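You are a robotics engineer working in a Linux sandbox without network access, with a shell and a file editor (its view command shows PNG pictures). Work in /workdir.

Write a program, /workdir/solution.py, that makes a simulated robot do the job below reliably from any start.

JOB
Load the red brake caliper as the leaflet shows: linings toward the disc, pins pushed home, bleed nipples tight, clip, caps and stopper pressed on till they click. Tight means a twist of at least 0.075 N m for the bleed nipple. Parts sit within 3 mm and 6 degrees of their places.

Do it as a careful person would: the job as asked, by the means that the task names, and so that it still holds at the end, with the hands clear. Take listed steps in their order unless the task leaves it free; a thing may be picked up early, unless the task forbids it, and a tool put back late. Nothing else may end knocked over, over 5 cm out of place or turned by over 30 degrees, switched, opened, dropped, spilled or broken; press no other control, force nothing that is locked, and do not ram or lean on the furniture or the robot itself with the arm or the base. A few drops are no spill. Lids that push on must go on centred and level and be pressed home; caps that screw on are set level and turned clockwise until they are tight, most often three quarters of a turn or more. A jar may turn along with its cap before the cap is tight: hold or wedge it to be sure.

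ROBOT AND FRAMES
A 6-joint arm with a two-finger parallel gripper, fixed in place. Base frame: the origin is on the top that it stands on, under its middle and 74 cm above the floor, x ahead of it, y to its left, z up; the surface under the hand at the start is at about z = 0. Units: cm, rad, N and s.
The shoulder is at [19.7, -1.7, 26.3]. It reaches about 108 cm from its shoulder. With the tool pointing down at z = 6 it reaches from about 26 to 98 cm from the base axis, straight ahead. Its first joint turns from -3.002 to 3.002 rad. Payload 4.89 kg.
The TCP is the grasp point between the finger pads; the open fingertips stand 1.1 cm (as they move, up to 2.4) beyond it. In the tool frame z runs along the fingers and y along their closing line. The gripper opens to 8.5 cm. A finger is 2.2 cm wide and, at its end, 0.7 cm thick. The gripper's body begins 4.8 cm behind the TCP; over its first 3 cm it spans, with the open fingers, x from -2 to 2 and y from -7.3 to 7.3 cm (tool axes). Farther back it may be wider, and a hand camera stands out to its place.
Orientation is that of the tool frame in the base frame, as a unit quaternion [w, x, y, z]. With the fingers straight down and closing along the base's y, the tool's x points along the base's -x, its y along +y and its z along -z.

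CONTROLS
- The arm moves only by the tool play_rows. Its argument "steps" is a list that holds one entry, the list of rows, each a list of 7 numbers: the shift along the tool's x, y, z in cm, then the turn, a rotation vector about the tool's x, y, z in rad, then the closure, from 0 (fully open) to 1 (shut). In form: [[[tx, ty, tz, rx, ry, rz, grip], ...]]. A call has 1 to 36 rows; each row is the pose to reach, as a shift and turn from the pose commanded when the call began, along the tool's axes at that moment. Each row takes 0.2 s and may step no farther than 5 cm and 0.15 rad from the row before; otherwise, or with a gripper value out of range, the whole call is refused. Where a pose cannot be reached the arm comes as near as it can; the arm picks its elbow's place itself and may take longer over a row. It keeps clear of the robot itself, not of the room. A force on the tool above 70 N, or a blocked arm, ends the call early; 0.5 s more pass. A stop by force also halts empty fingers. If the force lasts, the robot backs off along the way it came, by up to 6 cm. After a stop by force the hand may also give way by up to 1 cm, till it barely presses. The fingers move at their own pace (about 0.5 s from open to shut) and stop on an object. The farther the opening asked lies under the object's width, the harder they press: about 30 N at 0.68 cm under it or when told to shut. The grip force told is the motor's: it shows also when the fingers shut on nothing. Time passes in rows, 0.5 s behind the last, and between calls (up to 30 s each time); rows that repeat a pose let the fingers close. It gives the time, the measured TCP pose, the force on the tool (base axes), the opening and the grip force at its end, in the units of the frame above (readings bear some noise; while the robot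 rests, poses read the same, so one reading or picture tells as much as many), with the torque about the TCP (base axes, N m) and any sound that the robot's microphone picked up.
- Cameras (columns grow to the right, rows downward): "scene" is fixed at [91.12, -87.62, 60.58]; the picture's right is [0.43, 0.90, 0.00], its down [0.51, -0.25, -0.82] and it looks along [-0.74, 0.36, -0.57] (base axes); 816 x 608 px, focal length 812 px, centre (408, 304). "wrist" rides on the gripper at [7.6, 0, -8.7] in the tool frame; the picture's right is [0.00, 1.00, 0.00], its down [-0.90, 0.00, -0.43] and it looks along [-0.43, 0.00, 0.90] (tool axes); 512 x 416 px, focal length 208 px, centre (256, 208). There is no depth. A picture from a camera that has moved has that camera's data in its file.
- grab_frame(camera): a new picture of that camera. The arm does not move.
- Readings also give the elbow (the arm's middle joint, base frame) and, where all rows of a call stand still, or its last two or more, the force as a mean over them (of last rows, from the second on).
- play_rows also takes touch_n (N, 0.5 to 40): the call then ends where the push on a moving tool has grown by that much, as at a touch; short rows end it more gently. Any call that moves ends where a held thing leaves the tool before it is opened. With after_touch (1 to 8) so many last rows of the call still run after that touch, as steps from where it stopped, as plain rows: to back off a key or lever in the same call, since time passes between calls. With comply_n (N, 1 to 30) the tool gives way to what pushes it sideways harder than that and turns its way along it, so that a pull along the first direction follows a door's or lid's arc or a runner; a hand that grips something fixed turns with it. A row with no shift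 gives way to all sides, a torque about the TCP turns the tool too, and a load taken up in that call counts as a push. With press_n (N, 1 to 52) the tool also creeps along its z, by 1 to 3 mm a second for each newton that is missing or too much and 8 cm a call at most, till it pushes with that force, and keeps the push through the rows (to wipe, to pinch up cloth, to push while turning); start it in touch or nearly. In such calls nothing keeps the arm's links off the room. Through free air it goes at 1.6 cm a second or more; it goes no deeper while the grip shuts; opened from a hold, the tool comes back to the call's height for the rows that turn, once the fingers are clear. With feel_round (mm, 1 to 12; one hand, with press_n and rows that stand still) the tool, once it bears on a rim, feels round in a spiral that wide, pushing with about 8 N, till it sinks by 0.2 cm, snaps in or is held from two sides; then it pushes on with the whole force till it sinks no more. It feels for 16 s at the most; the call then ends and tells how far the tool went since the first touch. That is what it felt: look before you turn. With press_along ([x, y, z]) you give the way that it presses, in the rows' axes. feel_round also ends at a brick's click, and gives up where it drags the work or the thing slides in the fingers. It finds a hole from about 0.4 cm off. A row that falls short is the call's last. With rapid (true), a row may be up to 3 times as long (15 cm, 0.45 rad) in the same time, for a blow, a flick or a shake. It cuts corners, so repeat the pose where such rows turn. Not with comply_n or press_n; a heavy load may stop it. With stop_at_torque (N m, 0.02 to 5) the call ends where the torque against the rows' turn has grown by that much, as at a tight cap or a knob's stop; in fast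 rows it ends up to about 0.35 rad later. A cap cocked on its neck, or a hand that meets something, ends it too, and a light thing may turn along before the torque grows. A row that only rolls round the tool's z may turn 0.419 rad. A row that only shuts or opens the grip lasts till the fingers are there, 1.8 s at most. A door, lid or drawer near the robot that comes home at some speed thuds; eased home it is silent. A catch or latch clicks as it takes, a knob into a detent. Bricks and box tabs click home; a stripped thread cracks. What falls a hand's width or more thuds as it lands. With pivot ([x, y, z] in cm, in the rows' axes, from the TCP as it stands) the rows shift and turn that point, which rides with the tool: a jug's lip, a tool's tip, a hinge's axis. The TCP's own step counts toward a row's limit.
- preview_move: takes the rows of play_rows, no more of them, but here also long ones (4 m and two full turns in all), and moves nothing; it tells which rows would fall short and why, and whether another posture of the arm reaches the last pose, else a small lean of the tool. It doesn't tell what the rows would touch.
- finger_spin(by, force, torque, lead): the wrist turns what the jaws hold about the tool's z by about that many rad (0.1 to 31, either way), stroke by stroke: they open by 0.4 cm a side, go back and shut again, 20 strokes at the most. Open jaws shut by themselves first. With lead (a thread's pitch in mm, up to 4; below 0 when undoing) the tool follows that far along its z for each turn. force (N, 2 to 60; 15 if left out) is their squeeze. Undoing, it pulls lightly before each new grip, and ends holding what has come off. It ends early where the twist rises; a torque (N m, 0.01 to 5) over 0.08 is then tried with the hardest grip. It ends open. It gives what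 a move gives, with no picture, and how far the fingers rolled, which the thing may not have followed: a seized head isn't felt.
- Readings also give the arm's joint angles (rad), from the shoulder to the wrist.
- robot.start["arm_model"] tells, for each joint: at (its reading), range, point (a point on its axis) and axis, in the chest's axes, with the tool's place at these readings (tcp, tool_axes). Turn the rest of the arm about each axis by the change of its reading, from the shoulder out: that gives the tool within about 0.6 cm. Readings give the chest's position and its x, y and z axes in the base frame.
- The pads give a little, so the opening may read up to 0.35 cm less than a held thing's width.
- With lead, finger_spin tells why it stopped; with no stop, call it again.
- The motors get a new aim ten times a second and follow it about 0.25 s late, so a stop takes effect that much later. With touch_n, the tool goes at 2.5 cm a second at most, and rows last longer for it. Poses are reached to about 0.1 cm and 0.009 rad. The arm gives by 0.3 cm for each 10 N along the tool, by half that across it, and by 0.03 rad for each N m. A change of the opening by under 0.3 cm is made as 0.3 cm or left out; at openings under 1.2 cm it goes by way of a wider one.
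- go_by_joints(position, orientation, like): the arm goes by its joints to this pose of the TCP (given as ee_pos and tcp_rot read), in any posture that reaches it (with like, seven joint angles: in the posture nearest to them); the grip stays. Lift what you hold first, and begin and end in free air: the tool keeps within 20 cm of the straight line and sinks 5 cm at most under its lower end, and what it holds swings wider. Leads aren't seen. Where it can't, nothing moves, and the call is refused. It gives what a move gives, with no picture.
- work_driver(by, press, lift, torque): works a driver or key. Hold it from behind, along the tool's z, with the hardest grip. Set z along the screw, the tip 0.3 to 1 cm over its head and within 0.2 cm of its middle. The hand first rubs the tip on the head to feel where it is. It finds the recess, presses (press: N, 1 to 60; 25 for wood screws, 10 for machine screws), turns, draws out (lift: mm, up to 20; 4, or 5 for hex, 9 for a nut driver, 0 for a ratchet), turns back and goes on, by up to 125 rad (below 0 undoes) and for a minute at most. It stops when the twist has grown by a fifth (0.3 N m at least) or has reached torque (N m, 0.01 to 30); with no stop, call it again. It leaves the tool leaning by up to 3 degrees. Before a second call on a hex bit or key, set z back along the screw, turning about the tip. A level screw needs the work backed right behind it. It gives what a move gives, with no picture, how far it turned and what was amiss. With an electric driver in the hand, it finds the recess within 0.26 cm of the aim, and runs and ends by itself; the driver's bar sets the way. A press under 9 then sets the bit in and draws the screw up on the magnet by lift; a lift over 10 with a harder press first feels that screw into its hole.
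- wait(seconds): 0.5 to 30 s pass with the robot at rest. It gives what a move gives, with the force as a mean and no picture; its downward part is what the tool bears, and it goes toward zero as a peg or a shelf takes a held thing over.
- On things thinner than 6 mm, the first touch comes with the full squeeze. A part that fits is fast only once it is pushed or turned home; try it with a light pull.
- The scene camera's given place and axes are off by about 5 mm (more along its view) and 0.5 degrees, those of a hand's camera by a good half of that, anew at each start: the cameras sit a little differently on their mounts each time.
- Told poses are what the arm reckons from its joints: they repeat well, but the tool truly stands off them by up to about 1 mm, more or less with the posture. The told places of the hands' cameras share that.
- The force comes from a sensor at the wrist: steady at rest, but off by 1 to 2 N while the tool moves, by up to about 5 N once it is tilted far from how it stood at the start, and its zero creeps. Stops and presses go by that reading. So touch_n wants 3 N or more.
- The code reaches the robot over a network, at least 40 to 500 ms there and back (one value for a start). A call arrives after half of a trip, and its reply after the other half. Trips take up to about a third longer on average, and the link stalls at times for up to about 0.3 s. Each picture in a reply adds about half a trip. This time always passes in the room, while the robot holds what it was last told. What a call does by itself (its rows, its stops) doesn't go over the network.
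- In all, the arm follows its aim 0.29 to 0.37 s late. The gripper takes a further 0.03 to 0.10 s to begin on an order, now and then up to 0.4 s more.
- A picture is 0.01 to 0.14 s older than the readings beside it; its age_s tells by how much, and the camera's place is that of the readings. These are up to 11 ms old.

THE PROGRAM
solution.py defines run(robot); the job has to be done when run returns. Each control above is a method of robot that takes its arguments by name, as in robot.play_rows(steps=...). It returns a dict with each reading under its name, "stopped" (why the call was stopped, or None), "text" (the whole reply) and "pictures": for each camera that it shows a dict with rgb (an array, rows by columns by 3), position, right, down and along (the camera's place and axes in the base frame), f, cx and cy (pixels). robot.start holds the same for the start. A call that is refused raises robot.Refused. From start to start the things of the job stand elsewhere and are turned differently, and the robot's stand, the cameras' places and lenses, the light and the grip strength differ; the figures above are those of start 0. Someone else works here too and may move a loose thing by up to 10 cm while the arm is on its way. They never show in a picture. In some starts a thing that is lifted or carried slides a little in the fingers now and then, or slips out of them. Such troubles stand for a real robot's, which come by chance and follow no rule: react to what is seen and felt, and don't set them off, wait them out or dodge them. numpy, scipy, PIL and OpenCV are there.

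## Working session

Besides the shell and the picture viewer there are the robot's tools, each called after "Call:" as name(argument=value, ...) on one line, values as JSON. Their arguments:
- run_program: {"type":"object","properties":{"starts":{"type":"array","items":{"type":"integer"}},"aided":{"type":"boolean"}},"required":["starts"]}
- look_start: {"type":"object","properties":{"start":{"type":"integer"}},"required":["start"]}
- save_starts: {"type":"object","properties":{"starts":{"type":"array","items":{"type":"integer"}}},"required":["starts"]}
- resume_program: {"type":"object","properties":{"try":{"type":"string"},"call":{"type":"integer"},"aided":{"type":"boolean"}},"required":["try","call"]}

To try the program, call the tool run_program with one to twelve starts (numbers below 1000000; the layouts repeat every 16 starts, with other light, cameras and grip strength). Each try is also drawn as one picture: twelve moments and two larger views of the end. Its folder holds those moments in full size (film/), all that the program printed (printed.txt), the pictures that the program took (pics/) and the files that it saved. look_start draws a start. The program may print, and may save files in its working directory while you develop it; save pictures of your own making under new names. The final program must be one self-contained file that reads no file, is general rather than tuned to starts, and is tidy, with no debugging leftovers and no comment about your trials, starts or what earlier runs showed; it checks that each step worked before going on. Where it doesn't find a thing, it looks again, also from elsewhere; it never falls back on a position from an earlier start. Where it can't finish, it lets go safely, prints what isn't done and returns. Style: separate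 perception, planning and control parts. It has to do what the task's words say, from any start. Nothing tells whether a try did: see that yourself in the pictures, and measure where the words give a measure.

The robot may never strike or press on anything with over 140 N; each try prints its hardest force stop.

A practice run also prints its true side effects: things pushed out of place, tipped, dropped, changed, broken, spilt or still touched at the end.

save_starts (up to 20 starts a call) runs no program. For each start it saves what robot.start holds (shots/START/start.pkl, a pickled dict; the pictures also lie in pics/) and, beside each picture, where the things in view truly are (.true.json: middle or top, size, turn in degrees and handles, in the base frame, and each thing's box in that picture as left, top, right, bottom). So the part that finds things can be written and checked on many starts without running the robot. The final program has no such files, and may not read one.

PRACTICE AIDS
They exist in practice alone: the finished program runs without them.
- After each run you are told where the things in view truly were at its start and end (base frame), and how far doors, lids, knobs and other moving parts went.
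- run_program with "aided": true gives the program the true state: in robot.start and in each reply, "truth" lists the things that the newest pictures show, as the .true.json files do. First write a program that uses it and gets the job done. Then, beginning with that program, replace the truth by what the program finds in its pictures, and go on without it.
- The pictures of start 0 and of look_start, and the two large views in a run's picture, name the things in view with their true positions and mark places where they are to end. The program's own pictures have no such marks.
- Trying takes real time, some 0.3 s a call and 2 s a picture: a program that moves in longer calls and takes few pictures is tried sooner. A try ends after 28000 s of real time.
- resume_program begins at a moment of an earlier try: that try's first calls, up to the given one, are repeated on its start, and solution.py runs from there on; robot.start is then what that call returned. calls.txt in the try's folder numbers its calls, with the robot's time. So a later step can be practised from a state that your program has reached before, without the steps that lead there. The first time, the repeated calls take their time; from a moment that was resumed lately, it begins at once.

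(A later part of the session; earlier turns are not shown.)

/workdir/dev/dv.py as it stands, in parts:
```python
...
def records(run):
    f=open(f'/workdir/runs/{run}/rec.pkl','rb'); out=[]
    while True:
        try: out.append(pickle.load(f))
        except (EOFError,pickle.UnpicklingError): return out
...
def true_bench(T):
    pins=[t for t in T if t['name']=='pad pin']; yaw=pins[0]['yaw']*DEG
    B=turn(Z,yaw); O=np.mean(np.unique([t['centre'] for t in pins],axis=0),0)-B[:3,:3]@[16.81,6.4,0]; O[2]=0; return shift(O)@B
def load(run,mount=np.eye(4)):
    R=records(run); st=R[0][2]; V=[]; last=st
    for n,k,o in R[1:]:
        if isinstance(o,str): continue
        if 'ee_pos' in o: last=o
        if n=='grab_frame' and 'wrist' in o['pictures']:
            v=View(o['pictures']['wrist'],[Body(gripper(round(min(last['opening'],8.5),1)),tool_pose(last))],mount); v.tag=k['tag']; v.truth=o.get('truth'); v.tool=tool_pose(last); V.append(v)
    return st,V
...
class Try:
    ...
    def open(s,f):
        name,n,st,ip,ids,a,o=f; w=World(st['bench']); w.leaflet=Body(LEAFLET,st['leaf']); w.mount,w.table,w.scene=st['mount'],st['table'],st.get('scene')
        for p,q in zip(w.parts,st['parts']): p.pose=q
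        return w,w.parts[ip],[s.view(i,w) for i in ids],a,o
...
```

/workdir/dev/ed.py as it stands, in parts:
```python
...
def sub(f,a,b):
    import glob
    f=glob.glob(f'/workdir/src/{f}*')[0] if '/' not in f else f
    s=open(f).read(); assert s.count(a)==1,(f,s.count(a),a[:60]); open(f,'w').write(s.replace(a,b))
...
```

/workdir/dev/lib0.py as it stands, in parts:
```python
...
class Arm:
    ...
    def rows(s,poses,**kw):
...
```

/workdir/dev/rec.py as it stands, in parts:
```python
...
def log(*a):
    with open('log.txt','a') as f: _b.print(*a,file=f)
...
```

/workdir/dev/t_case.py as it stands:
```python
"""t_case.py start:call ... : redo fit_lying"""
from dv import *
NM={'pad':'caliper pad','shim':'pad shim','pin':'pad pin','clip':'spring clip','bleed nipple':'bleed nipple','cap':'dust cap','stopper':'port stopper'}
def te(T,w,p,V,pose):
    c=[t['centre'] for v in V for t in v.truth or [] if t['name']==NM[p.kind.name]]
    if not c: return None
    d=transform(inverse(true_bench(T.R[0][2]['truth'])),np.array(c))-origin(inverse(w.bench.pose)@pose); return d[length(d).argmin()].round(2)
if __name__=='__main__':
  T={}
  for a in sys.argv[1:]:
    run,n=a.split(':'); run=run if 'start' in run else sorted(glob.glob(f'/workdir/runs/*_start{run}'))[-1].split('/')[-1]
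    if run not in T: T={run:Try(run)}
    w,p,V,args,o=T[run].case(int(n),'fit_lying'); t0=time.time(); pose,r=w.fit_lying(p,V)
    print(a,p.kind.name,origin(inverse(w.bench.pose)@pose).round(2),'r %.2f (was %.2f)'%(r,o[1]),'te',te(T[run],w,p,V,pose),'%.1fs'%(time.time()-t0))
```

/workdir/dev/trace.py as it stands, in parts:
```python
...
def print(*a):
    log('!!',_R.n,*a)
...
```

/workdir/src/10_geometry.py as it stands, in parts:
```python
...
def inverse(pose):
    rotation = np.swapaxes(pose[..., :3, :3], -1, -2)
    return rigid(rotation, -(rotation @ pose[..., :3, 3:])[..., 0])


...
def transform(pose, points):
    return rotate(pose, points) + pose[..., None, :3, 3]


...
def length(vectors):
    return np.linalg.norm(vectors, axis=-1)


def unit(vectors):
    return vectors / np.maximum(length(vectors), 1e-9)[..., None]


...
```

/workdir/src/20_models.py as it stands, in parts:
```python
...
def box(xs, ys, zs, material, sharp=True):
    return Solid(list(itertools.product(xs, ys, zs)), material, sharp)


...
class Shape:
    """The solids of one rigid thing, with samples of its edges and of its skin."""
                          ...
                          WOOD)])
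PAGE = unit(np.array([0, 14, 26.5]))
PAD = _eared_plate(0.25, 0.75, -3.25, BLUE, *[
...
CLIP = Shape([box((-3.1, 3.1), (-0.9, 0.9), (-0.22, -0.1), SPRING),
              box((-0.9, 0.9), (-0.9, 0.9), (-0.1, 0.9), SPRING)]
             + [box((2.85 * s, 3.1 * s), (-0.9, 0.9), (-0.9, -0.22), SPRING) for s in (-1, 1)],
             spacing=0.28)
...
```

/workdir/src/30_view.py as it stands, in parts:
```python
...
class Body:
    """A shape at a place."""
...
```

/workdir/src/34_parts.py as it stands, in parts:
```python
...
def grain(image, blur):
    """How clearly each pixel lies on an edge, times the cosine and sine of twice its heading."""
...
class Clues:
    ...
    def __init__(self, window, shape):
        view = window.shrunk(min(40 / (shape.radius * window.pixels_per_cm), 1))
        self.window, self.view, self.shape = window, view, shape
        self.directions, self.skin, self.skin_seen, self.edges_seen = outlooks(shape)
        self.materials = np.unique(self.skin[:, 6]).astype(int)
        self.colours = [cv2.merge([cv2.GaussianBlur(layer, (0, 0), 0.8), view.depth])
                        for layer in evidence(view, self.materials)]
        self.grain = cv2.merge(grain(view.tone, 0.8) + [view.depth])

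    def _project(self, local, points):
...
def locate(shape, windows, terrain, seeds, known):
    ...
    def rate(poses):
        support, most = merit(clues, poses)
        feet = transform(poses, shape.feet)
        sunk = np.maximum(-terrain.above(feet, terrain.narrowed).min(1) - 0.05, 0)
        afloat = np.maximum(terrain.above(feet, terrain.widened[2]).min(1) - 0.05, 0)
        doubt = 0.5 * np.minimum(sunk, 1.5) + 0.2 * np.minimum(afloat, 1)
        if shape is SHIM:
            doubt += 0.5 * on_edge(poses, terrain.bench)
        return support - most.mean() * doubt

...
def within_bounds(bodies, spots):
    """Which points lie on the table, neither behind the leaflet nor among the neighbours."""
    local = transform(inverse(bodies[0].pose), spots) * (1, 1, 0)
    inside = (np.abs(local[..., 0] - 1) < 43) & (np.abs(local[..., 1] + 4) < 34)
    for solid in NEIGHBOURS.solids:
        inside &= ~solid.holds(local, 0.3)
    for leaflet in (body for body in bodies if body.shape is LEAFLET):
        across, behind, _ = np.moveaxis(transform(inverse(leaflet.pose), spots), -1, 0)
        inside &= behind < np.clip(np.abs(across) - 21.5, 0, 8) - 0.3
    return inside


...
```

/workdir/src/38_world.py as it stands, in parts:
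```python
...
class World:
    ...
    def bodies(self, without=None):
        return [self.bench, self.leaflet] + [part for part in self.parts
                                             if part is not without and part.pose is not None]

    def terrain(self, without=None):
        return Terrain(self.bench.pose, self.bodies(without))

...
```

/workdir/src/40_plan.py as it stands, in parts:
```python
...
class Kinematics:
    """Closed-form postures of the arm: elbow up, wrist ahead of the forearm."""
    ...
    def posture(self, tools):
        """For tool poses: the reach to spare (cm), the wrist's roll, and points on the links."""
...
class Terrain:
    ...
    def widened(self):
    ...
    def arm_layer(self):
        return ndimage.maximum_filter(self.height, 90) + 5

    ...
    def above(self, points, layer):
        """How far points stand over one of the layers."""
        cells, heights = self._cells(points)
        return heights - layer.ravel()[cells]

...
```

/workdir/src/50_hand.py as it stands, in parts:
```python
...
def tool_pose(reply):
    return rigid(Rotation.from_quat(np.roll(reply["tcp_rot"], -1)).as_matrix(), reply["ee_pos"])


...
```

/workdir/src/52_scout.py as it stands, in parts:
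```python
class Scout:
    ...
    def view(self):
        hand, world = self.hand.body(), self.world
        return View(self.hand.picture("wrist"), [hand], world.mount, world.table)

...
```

```bash
cd /workdir; cat dev/trace.py dev/rec.py dev/sm.sh dev/lg.sh dev/ed.py; cat dev/t_plan.py; nproc; free -g
```

```text
_NAMES={'pad':'caliper pad','shim':'pad shim','pin':'pad pin','clip':'spring clip','bleed nipple':'bleed nipple','cap':'dust cap','stopper':'port stopper'}
_R=None; _W=None; _fits=None; _TB=None
def print(*a):
    log('!!',_R.n,*a)
def _b3(p): return origin(inverse(_W.bench.pose)@p)
def _truth(part,pose,far=99):
    c=[t for t in _R.truth or [] if t['name']==_NAMES[part.kind.name]]
    if not c or _TB is None or pose is None: return ''
    d=[origin(inverse(_TB)@shift(t['centre']))-_b3(pose) for t in c]; i=np.argmin(length(np.array(d)))
    return f'truth-est {d[i]} t{c[i].get("tilt",0)}'+' far'*bool(length(d[i])>far)
def _wrap(cls,name,after):
    f=getattr(cls,name)
    def g(self,*a,**k):
        try: o=f(self,*a,**k)
        except Trouble as e:
            if cls is not Hand: log(' ',_R.n,name,'raised',e)
            raise
        after(self,o,*a,**k); return o
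    setattr(cls,name,g)
def _state(w): return dict(bench=w.bench.pose,leaf=w.leaflet.pose,mount=w.mount,table=w.table,scene=w.overview and (inverse(w.overview.told)@w.overview.camera,w.overview.table),parts=[p.pose for p in w.parts])
def _fit(name):
    def after(w,o,part,views,*a):
        ids=[v.id for v in (views if isinstance(views,list) else [views])]
        _pk.dump((name,_R.n,_state(w),w.parts.index(part),ids,[getattr(x,'__dict__',x) for x in a],o),_fits); _fits.flush()
        if name=='candidates': log(' ',_R.n,name,part.kind.name,*['%s %.2f'%(_b3(p).round(1),r) for p,r in o[:4]]); return
        if o[0] is None: log(' ',_R.n,name,None); return
        d=untwist(inverse(part.pose)@o[0]) if part.pose is not None else np.zeros(6)
        (name!='fit_held' or length(d)>1e-4 or 'far' in _truth(part,o[0],.3)) and log(' ',_R.n,name,part.kind.name,_b3(o[0]),'z',(inverse(w.bench.pose)@o[0])[:3,2],'r=%s'%(o[1] and round(float(o[1]),2)),'moved %.2f %.0fdeg'%(length(d[:3]),length(d[3:] if part.kind.turns<3 else d[3:5])/DEG),_truth(part,o[0]))
    _wrap(World,name,after)
for _n in('candidates','fit_lying','fit_held'): _fit(_n)
def _viewed(s,v): v.id=_R.n
_wrap(Scout,'view',_viewed)
def _learned(w,o,views):
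    global _W,_TB
    _W=w; log('bench',origin(w.bench.pose),'agree %.2f'%o,len(views),'mount',untwist(w.mount))
    pins=[t for t in _R.start.get('truth') or [] if t['name']=='pad pin']
    if pins:
        B=turn(Z,pins[0]['yaw']*DEG); O=np.mean(np.unique([t['centre'] for t in pins],axis=0),0)-B[:3,:3]@[16.81,6.4,0]; O[2]=0; _TB=shift(O)@B
_wrap(World,'learn_bench',_learned)
def _hs(h): return '%s F%s w%.2f'%(_b3(h.pose) if _W else '',(h.force-h.unloaded).round(1),h.opening)
_wrap(Hand,'advance',lambda h,o,goal,*a:o or log('   ',_R.n,'blocked %.2f before'%length(origin(goal-h.pose)),_hs(h)))
_wrap(Hand,'press',lambda h,o,*a:log('   ',_R.n,'press',_b3(o),'clicks',h.clicks))
_wrap(Hand,'spin',lambda h,o,*a:log('   ',_R.n,'spin',o,_hs(h),h.stopped))
_wrap(Hand,'play',lambda h,o,*a,**k:(h.short and log('   ',_R.n,'SHORT',_hs(h),[v[:150] for k,v in _R.last.items() if k.startswith('out of')]),_R.last.get('heard') and log('   ',_R.n,'heard',_R.last['heard'])))
_wrap(GripPlanner,'grasp',lambda p,g,*a:log(' ',_R.n,'grasp',g and '%s tilt %.0f w%.1f o%.1f'%(_b3(g.tool),tilt(g.tool)/DEG,g.width,g.opening),'stages' if p.stages else ''))
_wrap(GripPlanner,'place',lambda p,o,g,*a:log(' ',_R.n,'place',o and '%s gap %s tilt %.0f'%(_b3(o.pose),o.gap,tilt(o.pose@inverse(g.held))/DEG),'w%.2f'%_R.last['opening']))
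_wrap(Fitting,'carry_out',lambda f,o:log('HOME',f.kind.name,_R.n,'t=%.0f'%_R.last['clock'],'gap %.2f'%f.part.gap()))
_wrap(Fitting,'poke',lambda f,o,t:log(' ',_R.n,'poke',_b3(t),f.part.fast,'gap %.2f'%f.part.gap()))
_wrap(Scout,'survey',lambda s,o:log('surveyed',_R.n,'t=%.0f'%_R.last['clock'],'leaflet',untwist(inverse(_W.bench.pose)@_W.leaflet.pose)[[0,1,5]]))
_wrap(Scout,'side_view',_viewed)
_run=run
def run(robot):
    global _R,_fits
    _R=Rec(robot); _fits=open('fits.pkl','wb')
    try: _run(_R)
    except Exception:
        import traceback; log('CRASH',traceback.format_exc())
    log('END',_R.n,'t=%.0f'%_R.last['clock'],'cpu %.0f'%_t.process_time(),'rss',__import__('resource').getrusage(0).ru_maxrss//1024)

# ---------------- dev only ----------------
import pickle as _pk, builtins as _b, time as _t
np.set_printoptions(precision=2,suppress=True,linewidth=190)
def log(*a):
    with open('log.txt','a') as f: _b.print(*a,file=f)
class Rec:
    def __init__(s,r):
        s.r=r; s.start=r.start; s.Refused=r.Refused; s.f=open('rec.pkl','wb'); _pk.dump(('start',{},r.start),s.f); s.n=0; s.tag=''; s.last=r.start; s.truth=r.start.get('truth')
    def __getattr__(s,name):
        def call(**kw):
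            s.n+=1
            try: o=getattr(s.r,name)(**kw)
            except s.Refused as e:
                _pk.dump((name,dict(kw,tag=s.tag),str(e)),s.f); s.f.flush(); raise
            _pk.dump((name,dict(kw,tag=s.tag),dict(o)),s.f); s.f.flush()
            if 'clock' in o: s.last=o
            if o.get('truth') is not None: s.truth=o['truth']
            return o
        return call
#!/bin/bash
# sm.sh NNN [width]: one line per start
for d in $(ls -d /workdir/runs/$1_start* | sort -t t -k4 -V); do echo "== ${d##*start}: $(grep -h '^!!\|^HOME\|^END\|^CRASH' $d/log.txt | sed -E 's/^HOME (bleed )?([a-z]{3})[a-z]* ([0-9]+).*/\U\2\E\3/; s/^!! ([0-9]+) [a-z ]*: /\1:/; s/it slipped out of the fingers/SLIP/; s/found no way to take it/noway/; s/it has been moved/moved/; s/the fingers //; s/ t=.*//' | cut -c1-40 | tr '\n' ' ' | cut -c1-${2:-600})"; done
#!/bin/bash
# lg.sh start from to : log lines by call number
f=$(ls -d /workdir/runs/*_start$1 | tail -1)/log.txt; [[ $1 == *_* ]] && f=/workdir/runs/$1/log.txt
awk -v a=$2 -v b=$3 '{n=($1=="!!"||$1=="END"||$1=="surveyed")?$2:($1=="HOME"?($3+0?$3:$4):$1)} (n+0>=a && n+0<=b) || /CRASH|File|Error/' $f | sed -E 's/ +/ /g; s/\[ /[/g; s/ \]/]/g; s/truth-est/te/; s/fit_//; s/moved /mv/' | cut -c1-${4:-150}
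"""sub(file, old, new): exact single replacement in src"""
def sub(f,a,b):
    import glob
    f=glob.glob(f'/workdir/src/{f}*')[0] if '/' not in f else f
    s=open(f).read(); assert s.count(a)==1,(f,s.count(a),a[:60]); open(f,'w').write(s.replace(a,b))
def between(f,a,b,new):
    import glob
    f=glob.glob(f'/workdir/src/{f}*')[0] if '/' not in f else f
    s=open(f).read(); assert s.count(a)==1,(f,s.count(a),a[:60]); i=s.index(a); j=s.index(b,i+1) if b else len(s); open(f,'w').write(s[:i]+new+s[j:])
from dv import *
def setw(run,n):
    T=Try(run); w,p,V,a,o=T.case(n,'fit_lying'); return T,w,p,Planner(T.R[0][2])
def plan(w,pl,p,pose=None,tag=''):
    if pose is not None: p.pose=pose
    t0=time.time(); G=GripPlanner(pl,w,p); g=G.grasp(p.pose,w.terrain()); B=inverse(w.bench.pose)
    if g is None: print(tag,p.kind.name,'None'); return G,g
    i=np.argmin(np.abs(p.kind.grips[0]-inverse(g.held)).sum((1,2))); q=G.place(g,G.seats+G.stages)
    print(tag,p.kind.name,origin(B@p.pose).round(1),'tilt %.0f w%.1f flaw %.1f grip'%(tilt(g.tool)/DEG,g.width,p.kind.grips[2][i]),origin(inverse(g.held)@shift(0,0,fingertip(g.width))).round(2),'->',q and (origin(B@q.pose).round(1).tolist(),q.gap,'tilt %.0f'%(tilt(q.pose@inverse(g.held))/DEG)),'%.0fs'%(time.time()-t0)); return G,g
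if __name__=='__main__':
  for a in sys.argv[1:]:
    run,*ns=a.split(':'); T=Try(run); pl=Planner(T.R[0][2])
    for n in ns:
        w,p,V,_,o=T.case(int(n),'fit_lying'); plan(w,pl,p,w.fit_lying(p,V)[0],n)
2
               total        used        free      shared  buff/cache   available
Mem:               3           0           0           0           3           3
Swap:              0           0           0
```

```bash
cd /workdir; cat dev/dv.py; cat dev/vf.py; ls runs | tail -20
```

```text
"""dev helpers: load the source parts into one namespace"""
import glob,os,pickle,sys,time
import numpy as np,cv2
np.set_printoptions(precision=3,suppress=True,linewidth=170)
for _f in sorted(glob.glob('/workdir/src/*.py')): exec(compile(open(_f).read(),_f,'exec'))
if os.path.exists('/workdir/tmp/v.png'): os.remove('/workdir/tmp/v.png')
def show(ims,cols,name='/workdir/tmp/v.png'):
    h=max(i.shape[0] for i in ims);w=max(i.shape[1] for i in ims)
    ims=[cv2.copyMakeBorder(i,0,h-i.shape[0],0,w-i.shape[1],0) for i in ims]
    while len(ims)%cols: ims.append(ims[0]*0)
    cv2.imwrite(name,np.vstack([np.hstack(ims[i:i+cols]) for i in range(0,len(ims),cols)]))
def bgr(rgb,gamma=.7): return (255*(np.asarray(rgb)[...,::-1]/255.).clip(0,1)**gamma).astype('u1').copy()
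def label(im,t): cv2.putText(im,str(t),(3,14),0,.5,(0,255,255),1); return im
def records(run):
    f=open(f'/workdir/runs/{run}/rec.pkl','rb'); out=[]
    while True:
        try: out.append(pickle.load(f))
        except (EOFError,pickle.UnpicklingError): return out
DATA=[f'011_start{k}' for k in (32,33,34,35,36,37,38,39,40,42,43)]+[f'013_start{k}' for k in range(44,49)]
def true_bench(T):
    pins=[t for t in T if t['name']=='pad pin']; yaw=pins[0]['yaw']*DEG
    B=turn(Z,yaw); O=np.mean(np.unique([t['centre'] for t in pins],axis=0),0)-B[:3,:3]@[16.81,6.4,0]; O[2]=0; return shift(O)@B
def load(run,mount=np.eye(4)):
    R=records(run); st=R[0][2]; V=[]; last=st
    for n,k,o in R[1:]:
        if isinstance(o,str): continue
        if 'ee_pos' in o: last=o
        if n=='grab_frame' and 'wrist' in o['pictures']:
            v=View(o['pictures']['wrist'],[Body(gripper(round(min(last['opening'],8.5),1)),tool_pose(last))],mount); v.tag=k['tag']; v.truth=o.get('truth'); v.tool=tool_pose(last); V.append(v)
    return st,V
def wire(im,view,body,col=(0,255,0),s=1,off=(0,0)):
    e=body.shape.edges; eye=transform(inverse(body.pose),origin(view.camera)[None])[0]
    a,b=(dot(e[:,k:k+3],eye-e[:,:3])>0 for k in(6,9)); e=e[(a!=b)|(a&(e[:,13]>0))]; e=e[~self_hidden(body.shape,eye,e[:,:3])]
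    p,d=view.project(transform(body.pose,e[:,:3]))
    for q in ((p[d>1]+.5-off)*s-.5): cv2.circle(im,tuple(np.round(q*8).astype(int)),5,col,-1,cv2.LINE_AA,3)
    return im
def crop(view,c,half,size=200,bodies=(),gamma=.7,img=None):
    p,d=view.project(np.array(c)); h=int(half*view.focal/max(d,3))+1; x,y=np.round(p).astype(int)-h; s=size/(2*h)
    im=cv2.warpAffine(bgr(view.rgb,gamma) if img is None else img,np.array([[s,0,(.5-x)*s-.5],[0,s,(.5-y)*s-.5]]),(size,size),flags=cv2.INTER_CUBIC)
    for b in bodies: wire(im,view,b,s=s,off=(x,y))
    return im
SH={'dust cap':CAP,'bleed nipple':NIPPLE,'spring clip':CLIP,'port stopper':STOPPER,'caliper pad':PAD,'pad shim':SHIM,'pad pin':PIN}
def setup(run):
    m,P=pickle.load(open('/workdir/tmp/cal.pkl','rb'))[run]; st,V=load(run,m); B=P
    fixed=[Body(BENCH,P)]+[Body(PAD,B@shift(-18.5,v,4.05)) for v in(-4.1,.7)]+[Body(SHIM,B@shift(-18.5,v,4.6)) for v in(5.7,9.9)]+[Body(PIN,B@shift(u,6.4,2.3)@turn(X,np.pi/2)) for u in(15,18.6)]
    tb=table_colour([copy.copy(v).expect(fixed) for v in V if v.tag in('top','cal')],B)
    for v in V: v.table=tb
    return st,V,B,fixed
def fits(run):
    f=open(f'/workdir/runs/{run}/fits.pkl','rb'); out=[]
    while True:
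        try: out.append(pickle.load(f))
        except (EOFError,pickle.UnpicklingError): return out
class Try:
    def __init__(s,run): s.run=run; s.R=records(run); s.F=fits(run)
    def view(s,i,w):
        last=next(o for n,k,o in s.R[i::-1] if not isinstance(o,str) and 'ee_pos' in o); o=s.R[i][2]
        cam,=o['pictures']; v=View(o['pictures'][cam],[Body(gripper(round(min(last['opening'],8.5),1)),tool_pose(last))],*((w.mount,w.table) if cam=='wrist' else w.scene)); v.truth=o.get('truth'); v.tool=tool_pose(last); return v
    def case(s,n,name=None):
        return s.open(next(f for f in s.F if f[1]>=n and name in(None,f[0])))
    def open(s,f):
        name,n,st,ip,ids,a,o=f; w=World(st['bench']); w.leaflet=Body(LEAFLET,st['leaf']); w.mount,w.table,w.scene=st['mount'],st['table'],st.get('scene')
        for p,q in zip(w.parts,st['parts']): p.pose=q
        return w,w.parts[ip],[s.view(i,w) for i in ids],a,o
def evim(win,shape): return (127+127*np.max(evidence(win,[s.material for s in shape.solids]),0)).astype('u1')[...,None].repeat(3,2)
"""vf.py run:call[:name] ... -> crops of fits with overlay and evidence"""
from dv import *
ims=[]; T={}
for a in sys.argv[1:]:
    run,n,*name=a.split(':'); run=run if 'start' in run else sorted(glob.glob(f'/workdir/runs/*_start{run}'))[-1].split('/')[-1]
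    if run not in T: T={run:Try(run)}
    name={'h':'fit_held','p':'fit_in_place','l':'fit_lying'}[(name or 'l')[0]]
    w,p,V,args,o=T[run].case(int(n),name); pose=o[0] if o[0] is not None else p.pose; r=p.shape.radius*1.2+.6
    for v in V[:3]:
        v.expect(w.bodies(p))
        ims+=[label(crop(v,origin(pose),r,250),a[-14:]),crop(v,origin(pose),r,250,[Body(p.shape,pose)],img=evim(v,p.shape)//3+bgr(v.rgb)//2)]
show(ims,6)
021_start7
021_start8
022_start41
022_start57
023_start57
024_start41
024_start57
025_start57
026_start0
026_start1
026_start11
026_start12
026_start14
026_start15
026_start4
026_start41
026_start5
026_start6
026_start64
026_start9
```

```bash
cd /workdir; dev/sm.sh 026 | cut -c1-330; for s in 9 12; do echo "--- $s"; grep -n "clip" runs/026_start$s/log.txt | sed -E 's/ +/ /g; s/\[ /[/g; s/ \]/]/g; s/truth-est/te/; s/fit_//; s/moved /mv/' | cut -c1-190 | head -30; done
```

```text
== 0: PAD69 PAD107 SHI141 SHI175 PIN212 PIN249 CLI285 NIP332 345:SLIP NIP419 CAP452 CAP487 STO538 CLI544 CAP550 CAP556 STO562 END 563 
== 1: PAD69 PAD107 SHI143 SHI177 PIN214 PIN251 CLI288 NIP361 NIP408 CAP442 CAP513 STO606 CLI612 CAP618 CAP624 STO630 END 631 
== 11: PAD71 PAD110 SHI145 SHI179 PIN216 PIN253 CLI290 NIP363 369:noway 375:noway 381:noway 388:noway 394:noway 401:noway 407:noway 414:noway 420:noway 441:noway 447:noway !! 515 Stopped: could not fit the bleed  END 516 
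== 12: PAD71 PAD108 SHI150 SHI184 PIN221 PIN258 282:moved 354:the arm did not get to its place 361:noway 374:the arm did not get to its place 381:noway 407:noway 413:noway 419:noway 448:moved CLI500 NIP572 NIP645 CAP680 CAP716 755:SLIP STO810 CLI816 CAP822 CAP828 STO834 END 835 
== 14: PAD72 PAD109 SHI144 SHI180 PIN217 PIN254 CLI290 NIP339 NIP415 CAP448 CAP480 STO554 CLI560 CAP566 CAP572 STO578 END 579 
== 15: PAD69 PAD108 SHI144 SHI178 PIN215 PIN287 CLI323 NIP370 NIP419 CAP470 CAP519 STO595 CLI601 CAP607 CAP613 STO619 END 620 
== 4: PAD69 PAD108 SHI142 156:SLIP SHI192 PIN230 PIN268 304:SLIP CLI342 NIP535 NIP604 CAP676 CAP709 STO785 CLI791 CAP797 CAP803 STO809 END 810 
== 41: 61:SLIP PAD285 PAD323 SHI357 SHI393 PIN432 PIN469 CLI507 NIP580 NIP649 CAP685 CAP734 STO787 CLI793 CAP799 CAP805 STO811 END 812 
== 5: PAD71 PAD110 SHI144 160:SLIP 168:noway 174:noway 180:noway 186:noway 192:noway 198:noway 204:noway 210:noway 216:noway 222:noway 228:noway 234:noway 240:noway !! 240 Stopped: could not fit the shim.  END 241 
== 6: PAD74 PAD112 SHI146 SHI182 PIN220 PIN257 CLI295 NIP365 NIP441 CAP475 CAP524 STO574 CLI580 CAP586 CAP592 STO598 END 599 
== 64: PAD70 PAD109 SHI143 SHI177 PIN214 PIN251 CLI289 NIP336 NIP410 CAP444 CAP477 STO550 CLI556 CAP562 CAP568 STO574 END 575 
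== 9: PAD72 PAD111 SHI146 SHI181 PIN218 PIN255 269:the arm did not get to its place 276:noway CLI327 NIP397 NIP467 CAP502 CAP536 545:moved 611:met something STO664 CLI670 CAP676 CAP682 STO688 END 689 
--- 9
2: 34 candidates clip [45.1 -19.8 1.4] 0.53 [22.7 -4.4 2.3] 0.44 [-7.5 -1.9 1.8] 0.12
51: 262 lying clip [45.01 -20.67 2.65] z [-0.74 0.07 0.67] r=0.44 mv1.58 161deg te [-22.26 16.25 -0.35] t0
56:!! 269 clip: the arm did not get to its place
57: 276 lying clip [44.96 -20.65 1.43] z [0.51 -0.04 -0.86] r=0.5 mv1.22 168deg 
59:!! 276 clip: found no way to take it
60: 282 lying clip [47.13 -20.65 2.77] z [-0.67 0.22 0.71] r=0.29 mv2.55 178deg te [-24.38 16.23 -0.47] t0
61: 290 candidates clip [22.8 -4.3 2.3] 0.41 [-0.9 -6.9 1.9] 0.30 [-2.1 -6.9 1.7] 0.27 [44.2 -18. 2.9] 0.16
62: 296 lying clip [22.76 -4.36 2.3] z [-0.02 0.01 1.] r=0.61 mv0.04 180deg te [-0.01 -0.06 0.] t0
67: 327 lying clip [-0. 0.02 8.28] z [-0. 0. 1.] r=0.55 mv0.06 180deg te [-0.02 -0.06 0.02] t0
68:HOME clip 327 t=596 gap -0.02
132: 670 lying clip [-0.01 -0.02 8.26] z [0. 0. 1.] r=0.53 mv0.05 0deg te [-0.01 -0.01 0.04] t0
133:HOME clip 670 t=1347 gap -0.04
--- 12
2: 34 candidates clip [43.6 -30.5 3.3] 0.45 [45.3 -21.8 2.] 0.39 [-8.9 6.5 0.9] 0.35 [-7.6 -2.5 1.6] 0.17
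54: 273 candidates clip [0.7 -6.8 4.] 0.39 [9.1 3.9 1.7] 0.29 [43.7 -20.9 1.4] 0.29 [-42.4 -25.9 1.2] 0.21
55: 279 lying clip [-0.19 -6.68 2.6] z [-0.11 0.06 -0.99] r=0.38 mv1.66 86deg te [-8.74 13.15 -1.7] t0
57:!! 282 clip: it has been moved
58: 290 lying clip [-0.77 -6.65 2.12] z [-0.05 0.06 -1.] r=0.3 mv0.75 180deg te [-8.16 13.13 -1.22] t0
59: 298 candidates clip [-7.3 -38.4 1.4] 0.46 [27.4 -38.6 1.2] 0.38 [4.6 7. 5.9] 0.31 [-8.9 6.5 0.8] 0.29
60: 304 lying clip [-9.11 -39.18 0.9] z [-0. -1. 0.] r=-0.18 mv2.08 173deg te [0.18 45.66 -0.] t0
61: 310 lying clip [29.68 -43.19 2.7] z [-0.52 -0.62 0.58] r=0.24 mv5.35 76deg te [-38.6 49.66 -1.8] t0
62: 316 lying clip [6.77 6.71 3.59] z [0.02 -1. -0.07] r=0.03 mv3.12 174deg te [-15.7 -0.23 -2.69] t0
63: 340 candidates clip [36.7 -28.8 1.5] 0.68 [-44.3 -42.4 4.6] 0.53 [41.3 -20.3 1.7] 0.50 [39.8 -23.4 1.3] 0.40
64: 346 lying clip [41.31 -26.29 2.82] z [-0.75 0.19 0.63] r=0.4 mv5.38 168deg te [-50.23 32.76 -1.92] t0
69:!! 354 clip: the arm did not get to its place
70: 361 lying clip [40.04 -25.83 1.41] z [0.49 -0.04 -0.87] r=0.55 mv1.95 160deg te [-48.97 32.3 -0.51] t0
72:!! 361 clip: found no way to take it
73: 367 lying clip [41.16 -27.61 3.03] z [-0.7 0.32 0.64] r=0.45 mv2.65 156deg te [-50.09 34.08 -2.13] t0
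78:!! 374 clip: the arm did not get to its place
79: 381 lying clip [40.72 -26.7 2.36] z [0.7 -0.31 -0.65] r=0.64 mv1.21 179deg te [-49.65 33.17 -1.46] t0
81:!! 381 clip: found no way to take it
82: 387 lying clip [41.65 -25.34 3.02] z [-0.72 0.31 0.62] r=0.3 mv1.77 179deg te [-50.58 31.81 -2.12] t0
83: 395 candidates clip [37.9 -8.7 3.5] 0.51 [44.1 -16.4 2.2] 0.41 [44.3 -11.7 1.3] 0.36 [43.4 -26.7 2.5] 0.33
84: 401 lying clip [36.98 -5.12 2.57] z [0.91 0.06 0.42] r=-0.27 mv3.76 81deg te [-45.91 11.59 -1.67] t0
85: 407 lying clip [46.23 -17.06 2.69] z [-0.57 -0.24 0.79] r=0.41 mv2.31 170deg te [-55.16 23.53 -1.79] t0
87:!! 407 clip: found no way to take it
88: 413 lying clip [46.17 -16.84 2.66] z [-0.56 -0.23 0.8] r=0.38 mv0.22 1deg te [-55.1 23.31 -1.76] t0
90:!! 413 clip: found no way to take it
91: 419 lying clip [47.95 -14.49 3.22] z [-0.7 -0.47 0.54] r=0.35 mv3.00 179deg te [-56.88 20.96 -2.32] t0
93:!! 419 clip: found no way to take it
95: 433 candidates clip [42.5 -36.5 3.2] 0.64 [-3.7 -6.9 1.7] 0.35 [46.5 -28.7 2.5] 0.28 [1.4 0.3 11.2] 0.21
96: 439 lying clip [44.18 -41.04 1.19] z [0.02 0.94 -0.33] r=0.03 mv5.24 129deg te [-53.11 47.51 -0.29] t0
97: 445 lying clip [-1.79 -6.75 2.88] z [0.15 0.08 -0.98] r=0.44 mv2.24 5deg te [-7.14 13.22 -1.98] t0
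```

```bash
cd /workdir; dev/lg.sh 11 363 520 140 | head -40; cd dev; python3 vf.py 11:369 12:279
```

```text
 363 lying bleed nipple [5.52 3.7 7.8] z [-0. -0.02 1.] r=0.82 mv0.30 1deg te [-0.01 -0. 0.] t0
HOME bleed nipple 363 t=844 gap -0.00
 369 lying bleed nipple [2.13 6.76 1.3] z [0.97 -0.25 0.] r=0.4 mv0.09 5deg te [-0.02 0.04 -0.] t90
 369 grasp None 
!! 369 bleed nipple: found no way to take it
 375 lying bleed nipple [2.15 6.75 1.3] z [0.97 -0.25 0.] r=0.33 mv0.02 0deg te [-0.04 0.05 -0.] t90
 375 grasp None 
!! 375 bleed nipple: found no way to take it
 381 lying bleed nipple [2.15 6.76 1.3] z [0.97 -0.26 0.] r=0.32 mv0.01 0deg te [-0.04 0.04 -0.] t90
 381 grasp None 
!! 381 bleed nipple: found no way to take it
 388 lying bleed nipple [2.15 6.75 1.3] z [0.97 -0.25 0.] r=0.32 mv0.00 0deg te [-0.04 0.05 -0.] t90
 388 grasp None 
!! 388 bleed nipple: found no way to take it
 394 lying bleed nipple [2.15 6.75 1.3] z [0.97 -0.25 0.] r=0.33 mv0.00 0deg te [-0.04 0.05 -0.] t90
 394 grasp None 
!! 394 bleed nipple: found no way to take it
 401 lying bleed nipple [2.14 6.76 1.3] z [0.97 -0.26 0.] r=0.35 mv0.01 0deg te [-0.03 0.04 -0.] t90
 401 grasp None 
!! 401 bleed nipple: found no way to take it
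 407 lying bleed nipple [2.17 6.75 1.3] z [0.97 -0.25 0.] r=0.33 mv0.02 0deg te [-0.06 0.05 -0.] t90
 407 grasp None 
!! 407 bleed nipple: found no way to take it
 414 lying bleed nipple [2.14 6.74 1.3] z [0.97 -0.25 0.] r=0.33 mv0.03 0deg te [-0.03 0.06 -0.] t90
 414 grasp None 
!! 414 bleed nipple: found no way to take it
 420 lying bleed nipple [2.14 6.77 1.3] z [0.97 -0.26 0.] r=0.33 mv0.03 0deg te [-0.03 0.03 -0.] t90
 420 grasp None 
!! 420 bleed nipple: found no way to take it
 427 lying bleed nipple [2.09 6.74 1.3] z [-0.94 0.33 -0.] r=0.28 mv0.06 175deg te [0.02 0.06 0.] t90
 435 candidates bleed nipple [2.1 6.8 1.4] 0.29
 441 lying bleed nipple [2.07 6.75 1.3] z [0.97 -0.24 0.] r=0.33 mv0.07 15deg te [0.04 0.05 -0.] t90
 441 grasp None 
!! 441 bleed nipple: found no way to take it
 447 lying bleed nipple [2.07 6.72 1.3] z [0.97 -0.24 0.] r=0.45 mv0.03 0deg te [0.04 0.08 -0.] t90
 447 grasp None 
!! 447 bleed nipple: found no way to take it
 454 lying bleed nipple [2.11 6.76 1.36] z [0.97 -0.25 0.03] r=0.48 mv0.08 3deg te [-0. 0.04 -0.06] t90
 454 grasp [2.38 8.01 3.22] tilt 15 w3.0 o3.7 stages
 462 place [8. -16. 0.7] gap None tilt 0 w3.01
```

View /workdir/tmp/v.png

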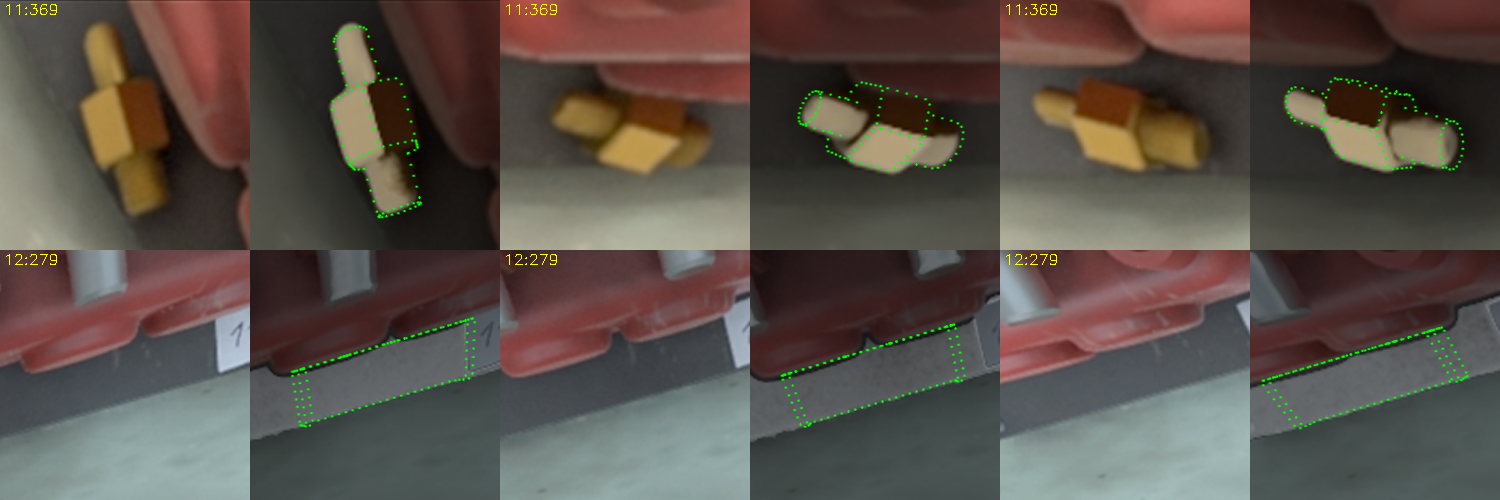

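```bash
cd /workdir/dev; cat > _t.py <<'E'
from dv import *
import re,collections
for run in ['026_start9','026_start4','026_start1','026_start15']:
    R=records(run); K=Kinematics(R[0][2]); rows=[]
    for i,(n,k,o) in enumerate(R):
        if isinstance(o,dict) and 'ee_pos' in o:
            T=tool_pose(o); L=K.posture(T)[2]
            if L[:,2].min()<9.5 or 'blocked' in str(o.get('stopped')): rows.append((i,L[:,2].round(1),'B' if 'blocked' in str(o.get('stopped')) else ''))
    print(run,*[f'{i}{b}:{z[2:]}' for i,z,b in rows[:7]])
print(R[0][2]['chest position'])
S=collections.defaultdict(list)
for f in glob.glob('/workdir/runs/02[16]_*/log.txt'):
    for l in open(f):
        m=re.search(r'fit_lying (.*?) \[.*r=([-\d.]+).*truth-est \[(.*?)\]',l)
        if m:
            e=length(np.array(m[3].split(),float)); S[m[1],e<.5].append(float(m[2]))
for k in sorted(S): print(k,len(S[k]),np.percentile(S[k],[0,5,25,50,100]))
# range of loose parts
P=[]
for f in sorted(glob.glob('/workdir/runs/01[13]_*'))+sorted(glob.glob('/workdir/runs/02[16]_*')):
    try: st=pickle.load(open(f+'/rec.pkl','rb'))[2]; B=inverse(true_bench(st['truth']))
    except Exception: continue
    P+=[transform(B,np.array([t['centre']]))[0] for t in st['truth'] if t['name'] in('dust cap','bleed nipple','spring clip','port stopper')]
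    print(f[-11:],transform(B,np.zeros((1,3)))[0].round(0)[:2],end='; ')
P=np.array(P); print(P.min(0),P.max(0))
E
python3 _t.py
```

```text
026_start9 592:[8.6 8.6 8.6] 594:[8. 8. 8.] 595B:[6.9 6.9 6.9] 596:[6.9 6.9 6.9] 597B:[8.1 8.1 8.1] 598:[7.9 7.9 7.9] 599B:[6.9 6.9 6.9]
026_start4 740:[8.6 8.6 8.6] 742:[7.9 7.9 7.9] 743B:[8. 8. 8.] 744:[7.8 7.8 7.8] 745:[6.9 6.9 6.9] 746:[6.9 6.9 6.9] 747:[9. 9. 9.]
026_start1 453:[9.2 9.2 9.2] 454:[7.7 7.7 7.7] 455:[7.7 7.7 7.7] 543:[8.8 8.8 8.8] 545:[8.3 8.3 8.3] 546:[6.9 6.9 6.9] 547:[6.9 6.9 6.9]
026_start15 551:[8.7 8.7 8.7] 553:[8.2 8.2 8.2] 554:[6.9 6.9 6.9] 555:[6.9 6.9 6.9] 556:[9.1 9.1 9.1]
[-0.0, -0.01, 26.31]
('bleed nipple', np.False_) 1 [-0.45 -0.45 -0.45 -0.45 -0.45]
('bleed nipple', np.True_) 137 [0.28 0.33 0.63 0.66 0.83]
('cap', np.False_) 8 [-0.11  -0.096 -0.018  0.     0.09 ]
('cap', np.True_) 84 [0.37 0.67 0.76 0.83 0.95]
('clip', np.False_) 21 [-0.27 -0.18  0.23  0.3   0.64]
('clip', np.True_) 44 [0.44  0.453 0.528 0.58  0.71 ]
('pad', np.False_) 1 [-0.09 -0.09 -0.09 -0.09 -0.09]
('pad', np.True_) 46 [0.52  0.58  0.653 0.705 0.91 ]
('pin', np.True_) 32 [0.51  0.526 0.55  0.575 0.64 ]
('shim', np.False_) 1 [0.25 0.25 0.25 0.25 0.25]
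('shim', np.True_) 58 [0.28  0.397 0.51  0.58  0.66 ]
('stopper', np.False_) 1 [-0.47 -0.47 -0.47 -0.47 -0.47]
('stopper', np.True_) 65 [0.64  0.672 0.78  0.9   1.06 ]
011_start32 [ 67. -26.]; 011_start33 [ 67. -26.]; 011_start34 [ 67. -26.]; 011_start35 [ 57. -26.]; 011_start36 [ 67. -26.]; 011_start37 [ 62. -21.]; 011_start38 [ 62. -21.]; 011_start39 [ 62. -21.]; 011_start40 [ 62. -26.]; 011_start41 [ 62. -21.]; 011_start42 [ 72. -26.]; 011_start43 [ 62. -26.]; 013_start41 [ 62. -21.]; 013_start44 [ 57. -26.]; 013_start45 [ 62. -26.]; 013_start46 [ 57. -21.]; 013_start47 [ 67. -26.]; 013_start48 [ 67. -26.]; /021_start0 [ 67. -26.]; /021_start1 [ 67. -26.]; 021_start10 [ 72. -26.]; 021_start11 [ 62. -26.]; 021_start13 [ 62. -26.]; /021_start2 [ 67. -26.]; /021_start3 [ 57. -26.]; /021_start4 [ 67. -26.]; /021_start5 [ 62. -21.]; /021_start6 [ 62. -21.]; /021_start7 [ 62. -21.]; /021_start8 [ 62. -26.]; /026_start0 [ 67. -26.]; /026_start1 [ 67. -26.]; 026_start11 [ 62. -26.]; 026_start12 [ 57. -26.]; 026_start14 [ 57. -21.]; 026_start15 [ 67. -26.]; /026_start4 [ 67. -26.]; 026_start41 [ 62. -21.]; /026_start5 [ 62. -21.]; /026_start6 [ 62. -21.]; 026_start64 [ 67. -26.]; /026_start9 [ 62. -21.]; [-16.778 -18.526   0.7  ] [32.66  17.289  2.3  ]
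```

```bash
cd /workdir/dev; cat t_find.py t_habit.py; cat replay.py | head -40
```

```text
from dv import *
LF=pickle.load(open('/workdir/tmp/leaf.pkl','rb')); ims=[]
for run in DATA:
    st,V,B,fixed=setup(run); T=B@inverse(true_bench(st['truth'])); t0=time.time()
    vs=[v for v in V if v.tag in('cal','survey')]; bodies=fixed+[Body(LEAFLET,LF[run])]
    tr={(t['name'],tuple(t['centre'])) for v in vs for t in v.truth or []}; o=[]
    for n,k in(('spring clip',1),('port stopper',1),('bleed nipple',2),('dust cap',2)):
        sh=SH[n]; ter=Terrain(B,bodies); R=[]
        for s in sightings(sh,vs,bodies,ter,k+3):
            p,q=examine(sh,vs,bodies,ter,s,.25*sh.radius)
            if p is not None: R.append((q,p))
        R.sort(key=lambda r:-r[0]); C=[transform(T,np.array([c]))[0] for m,c in tr if m==n]
        good=[min([length(origin(p)-c) for c in C]+[9])<.5 for q,p in R]
        o.append(n[-4:]+' '+' '.join('%.2f%s'%(q,'*'*int(g)) for (q,p),g in zip(R,good)))
        for (q,p),g in zip(R,good):
            if q>.3 and not g and len(ims)<60:
                W=best_views(vs,origin(p),5,bodies,1)
                if W: ims.append(label(crop(W[0],origin(p),5,160,[Body(sh,p)]),run[-2:]+' %.0f,%.0f,%.0f '%tuple(origin(inverse(B)@p))+'%.2f'%q))
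        bodies=bodies+[Body(sh,p) for q,p in R[:k]]
    print(run[-2:],' | '.join(o),'%.1fs'%(time.time()-t0))
if ims: show(ims,10)
from t_case import *
kinds=sys.argv[2].split(',')
for run in sorted(glob.glob('/workdir/runs/%s'%sys.argv[1])):
    T=Try(run.split('/')[-1]); cnt={}
    for f in T.F:
        if f[0]!='fit_lying': continue
        w,p,V,a,o=T.open(f)
        if p.kind.name not in kinds or o[0] is None: continue
        cnt[f[3]]=cnt.get(f[3],0)+1
        if cnt[f[3]]>int(sys.argv[3]): continue
        if len(sys.argv)>4 and p.kind.stores and cnt[f[3]]==1: p.pose=w.bench.pose@p.kind.stores[w.of(p.kind).index(p)]
        line='%s:%d %s free %.2f %s t%.0f'%(run[-2:],f[1],p.kind.name[:4],o[1],te(T,w,p,V,o[0]),np.degrees(np.arccos(o[0][2,2])))
        for poses,spread,fav in w.habits(p,o[0]):
            q,r=w.fit_in_place(p,V,poses,spread); line+=' | n%d %.2f %s'%(len(poses),r or 0,te(T,w,p,V,q))
        print(line.replace('  ',' ').replace('  ',' '))
"""dry run: kinematic robot that answers with the nearest recorded picture (smoke test for crashes)"""
import sys,os,pickle,numpy as np
sys.path.insert(0,'/workdir/dev'); from fake import Fake
f=open(f'/workdir/runs/{sys.argv[1]}/rec.pkl','rb'); R=[]
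while True:
    try: R.append(pickle.load(f))
    except EOFError: break
P=[o['pictures']['wrist'] for n,k,o in R if n=='grab_frame' and 'wrist' in o['pictures']]
from scipy.spatial.transform import Rotation
class F(Fake):
    def __init__(s): s.start=R[0][2]; s.p=np.array(s.start['ee_pos']); s.R=Rotation.from_quat(np.roll(s.start['tcp_rot'],-1)); s.t=0; s.w=None
    def play_rows(s,steps,**k):
        o=Fake.play_rows(s,steps,**k); G=g['_G'] if '_G' in g else None
        if o['opening']<.01 and G: o['opening']=G.width
        return o
    def finger_spin(s,**k): return dict(s.play_rows([[[0,0,0,0,0,0,.7]]]),stopped='rose to the torque')
    def grab_frame(s,camera):
        if camera=='scene': return {'pictures':s.start['pictures']}
        c=s.p+s.R.apply([7.6,0,-8.7]); r=s.R.apply([0,1,0])
        return {'pictures':{camera:min(P,key=lambda p:np.linalg.norm(p['position']-c)+10*np.linalg.norm(p['right']-r))}}
os.makedirs('/workdir/tmp/f',exist_ok=True); os.chdir('/workdir/tmp/f'); open('log.txt','w')
g={}; exec(compile(open('/workdir/solution.py').read(),'solution.py','exec'),g)
g['_wrap'](g['GripPlanner'],'grasp',lambda p,o,*a:g.__setitem__('_G',o))
if len(sys.argv)>2:
    W=g['World']; ps=lambda w,part,*a:(part.pose,.5)
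    W.fit_held=ps; W.fit_lying=ps; W.fit_seated=lambda w,part,v:(part.seat,.6); W.fit_in_place=ps
    def adv(h,goal,limit=4,stride=.15):
        h.glide(goal,stride); return not(h.asked==0 and limit==4 and h.opening<.05)
    g['Hand'].advance=adv
    def press(h,way,f): h.clicks+=1; return g['shift'](-.6*way)@h.pose
    g['Hand'].press=press
    _p=g['Fitting'].poke
    def poke(f,t): g['_G']=None; return _p(f,t)
    g['Fitting'].poke=poke
g['run'](F())
```

```bash
cd /workdir/dev; python3 t_find.py > ../tmp/find0.txt 2>&1; cat ../tmp/find0.txt | cut -c1-150
cat > _e.py <<'E'
from ed import *
sub('20','''PAGE = unit(''','''STAND = Shape([box((-16, 19), (-24, 17), (0, 11), HAND)])       # the robot's, in the base frame
PAGE = unit(''')
sub('38','''        return [self.bench, self.leaflet] + [part for part in self.parts
                                             if part is not without and part.pose is not None]
''','''        parts = [part for part in self.parts if part is not without and part.pose is not None]
        return [self.bench, self.leaflet, Body(STAND, np.eye(4))] + parts
''')
sub('40','ndimage.maximum_filter(self.height, 90) + 5','ndimage.maximum_filter(self.height, 100) + 8.5')
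sub('34','''    inside = (np.abs(local[..., 0] - 1) < 43) & (np.abs(local[..., 1] + 4) < 34)
''','''    inside = (np.abs(local[..., 0] - 1) < 42) & (np.abs(local[..., 1] + 3) < 33)
    inside &= length(spots) > 30
''')
sub('34','''"""Which points lie on the table, neither behind the leaflet nor among the neighbours."""''','''"""Which points lie on the table and in reach, and not behind the leaflet or a neighbour."""''')
sub('34','''        sunk = np.maximum(-terrain.above(feet, terrain.narrowed).min(1) - 0.05, 0)
        afloat = np.maximum(terrain.above(feet, terrain.widened[2]).min(1) - 0.05, 0)
''','''        low, high = (terrain.above(feet, layer) for layer in (terrain.narrowed, terrain.widened[2]))
        sunk = np.maximum(-low.min(1) - 0.05, 0)
        afloat = np.maximum(np.where(high < -0.5, low, high).min(1) - 0.05, 0)
''')
sub('34','''        self.grain = cv2.merge(grain(view.tone, 0.8) + [view.depth])
''','''        known = cv2.morphologyEx(np.uint8(view.material == PLATE), cv2.MORPH_GRADIENT, np.ones((3, 3)))
        news = 1 - (shape is CLIP) * np.minimum(1.5 * cv2.GaussianBlur(np.float32(known), (0, 0), 1), 1)
        self.grain = cv2.merge([layer * news for layer in grain(view.tone, 0.8)] + [view.depth])
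''')
E
python3 _e.py; python3 t_find.py | cut -c1-60
```

```text
32 clip 0.59 0.57* 0.43 -0.06 | pper 0.57* 0.11 0.01 0.00 | pple 0.38* 0.32* 0.02 |  cap 0.52* 0.48* 0.45 0.40 -0.03 12.4s
33 clip 0.46* 0.37 0.17 0.02 | pper 0.54* 0.10 0.06 | pple 0.43* 0.33* |  cap 0.52* 0.47* 0.20 0.00 -0.13 12.2s
34 clip 0.51* 0.35 0.14 -0.24 | pper 0.61* 0.13 0.11 | pple 0.43* 0.39* |  cap 0.55* 0.50* 0.03 0.00 0.00 12.9s
35 clip 0.51* 0.46 0.28 0.06 | pper 0.58* 0.13 0.07 0.00 | pple 0.52* 0.41* 0.00 0.00 0.00 |  cap 0.68* 0.67* 0.24 -0.08 -0.08 12.7s
36 clip 0.62 0.54* 0.46 0.42 | pper 0.50* 0.09 -0.01 | pple 0.44* 0.27* |  cap 0.56* 0.47* 0.44 0.41 0.41 10.9s
37 clip 0.63* 0.45 -0.23 -0.30 | pper 0.62* 0.10 0.00 -0.13 | pple 0.52* 0.34* 0.00 |  cap 0.60* 0.59* 0.00 -0.03 -0.07 14.7s
38 clip 0.68 0.57* 0.49 0.40 | pper 0.65* 0.08 0.02 | pple 0.43* 0.41* |  cap 0.58* 0.49 0.42 0.37* 0.12 11.5s
39 clip 0.70 0.50* 0.46 0.33 | pper 0.59* 0.07 -0.04 | pple 0.37* 0.34* |  cap 0.61* 0.58* 0.45 0.43 -0.07 11.8s
40 clip 0.45 0.41 0.38 0.35* | pper 0.48* 0.12 0.06 | pple 0.47* 0.36* 0.01 |  cap 0.65* 0.48 0.41 0.38* 0.13 13.9s
42 clip 0.51* 0.40 0.08 0.06 | pper 0.60* 0.10 0.05 | pple 0.45* 0.42* |  cap 0.49* 0.38* 0.23 0.14 0.00 11.7s
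43 clip 0.44* 0.44 0.40 0.07 | pper 0.54* 0.10 -0.23 | pple 0.42* 0.21* |  cap 0.54* 0.44* 0.30 0.00 0.00 11.1s
44 clip 0.46 0.27* -0.24 -0.31 | pper 0.61* 0.18 0.13 | pple 0.43* 0.35* |  cap 0.56* 0.48* 0.43 0.23 0.08 12.5s
45 clip 0.61 0.61* 0.45 0.07 | pper 0.57* 0.19 0.00 -0.17 | pple 0.40* 0.33* 0.00 |  cap 0.49* 0.40* 0.36 0.00 0.00 13.1s
46 clip 0.57* 0.50 0.45 0.39 | pper 0.67* 0.13 -0.10 | pple 0.42* 0.36* 0.00 |  cap 0.56* 0.50 0.48* 0.40 0.39 11.1s
47 clip 0.57 0.53* 0.34 -0.00 | pper 0.64* 0.11 0.06 | pple 0.44* 0.42* |  cap 0.59* 0.52* 0.49 0.43 0.31 11.3s
48 clip 0.57* 0.42 0.41 -0.01 | pper 0.57* 0.11 0.06 | pple 0.41* 0.35* |  cap 0.49* 0.48* 0.00 -0.03 -0.36 12.4s
32 clip 0.57* -0.06 -0.19 -0.33 | pper 0.57* 0.11 0.01 | ppl
33 clip 0.46* -0.10 -0.16 -0.55 | pper 0.54* 0.10 0.06 | ppl
34 clip 0.51* -0.04 -0.11 -0.24 | pper 0.61* 0.13 0.11 | ppl
35 clip 0.51* -0.04 -0.09 -0.21 | pper 0.58* 0.13 0.07 0.00 
36 clip 0.54* -0.09 -0.12 -0.53 | pper 0.50* 0.09 -0.01 | pp
37 clip 0.63* -0.09 -0.21 -0.30 | pper 0.62* 0.10 -0.14 | pp
38 clip 0.56* -0.03 -0.08 -0.29 | pper 0.65* 0.08 0.02 | ppl
39 clip 0.50* -0.08 -0.23 -0.25 | pper 0.59* 0.07 -0.04 | pp
40 clip 0.35* -0.05 -0.12 -0.13 | pper 0.48* 0.12 0.06 | ppl
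42 clip 0.50* -0.08 -0.20 -0.36 | pper 0.60* 0.10 0.05 | ppl
43 clip 0.44* -0.06 -0.06 -0.25 | pper 0.54* 0.10 -0.23 | pp
44 clip 0.24* -0.05 -0.20 -0.31 | pper 0.61* 0.18 0.13 | ppl
45 clip 0.61* -0.03 -0.04 -0.24 | pper 0.57* 0.19 -0.17 | pp
46 clip 0.57* 0.00 -0.05 -0.08 | pper 0.67* 0.13 -0.10 | ppl
47 clip 0.53* -0.08 -0.21 -0.25 | pper 0.64* 0.11 0.06 | ppl
48 clip 0.57* -0.02 -0.10 -0.10 | pper 0.57* 0.11 0.06 | ppl
```

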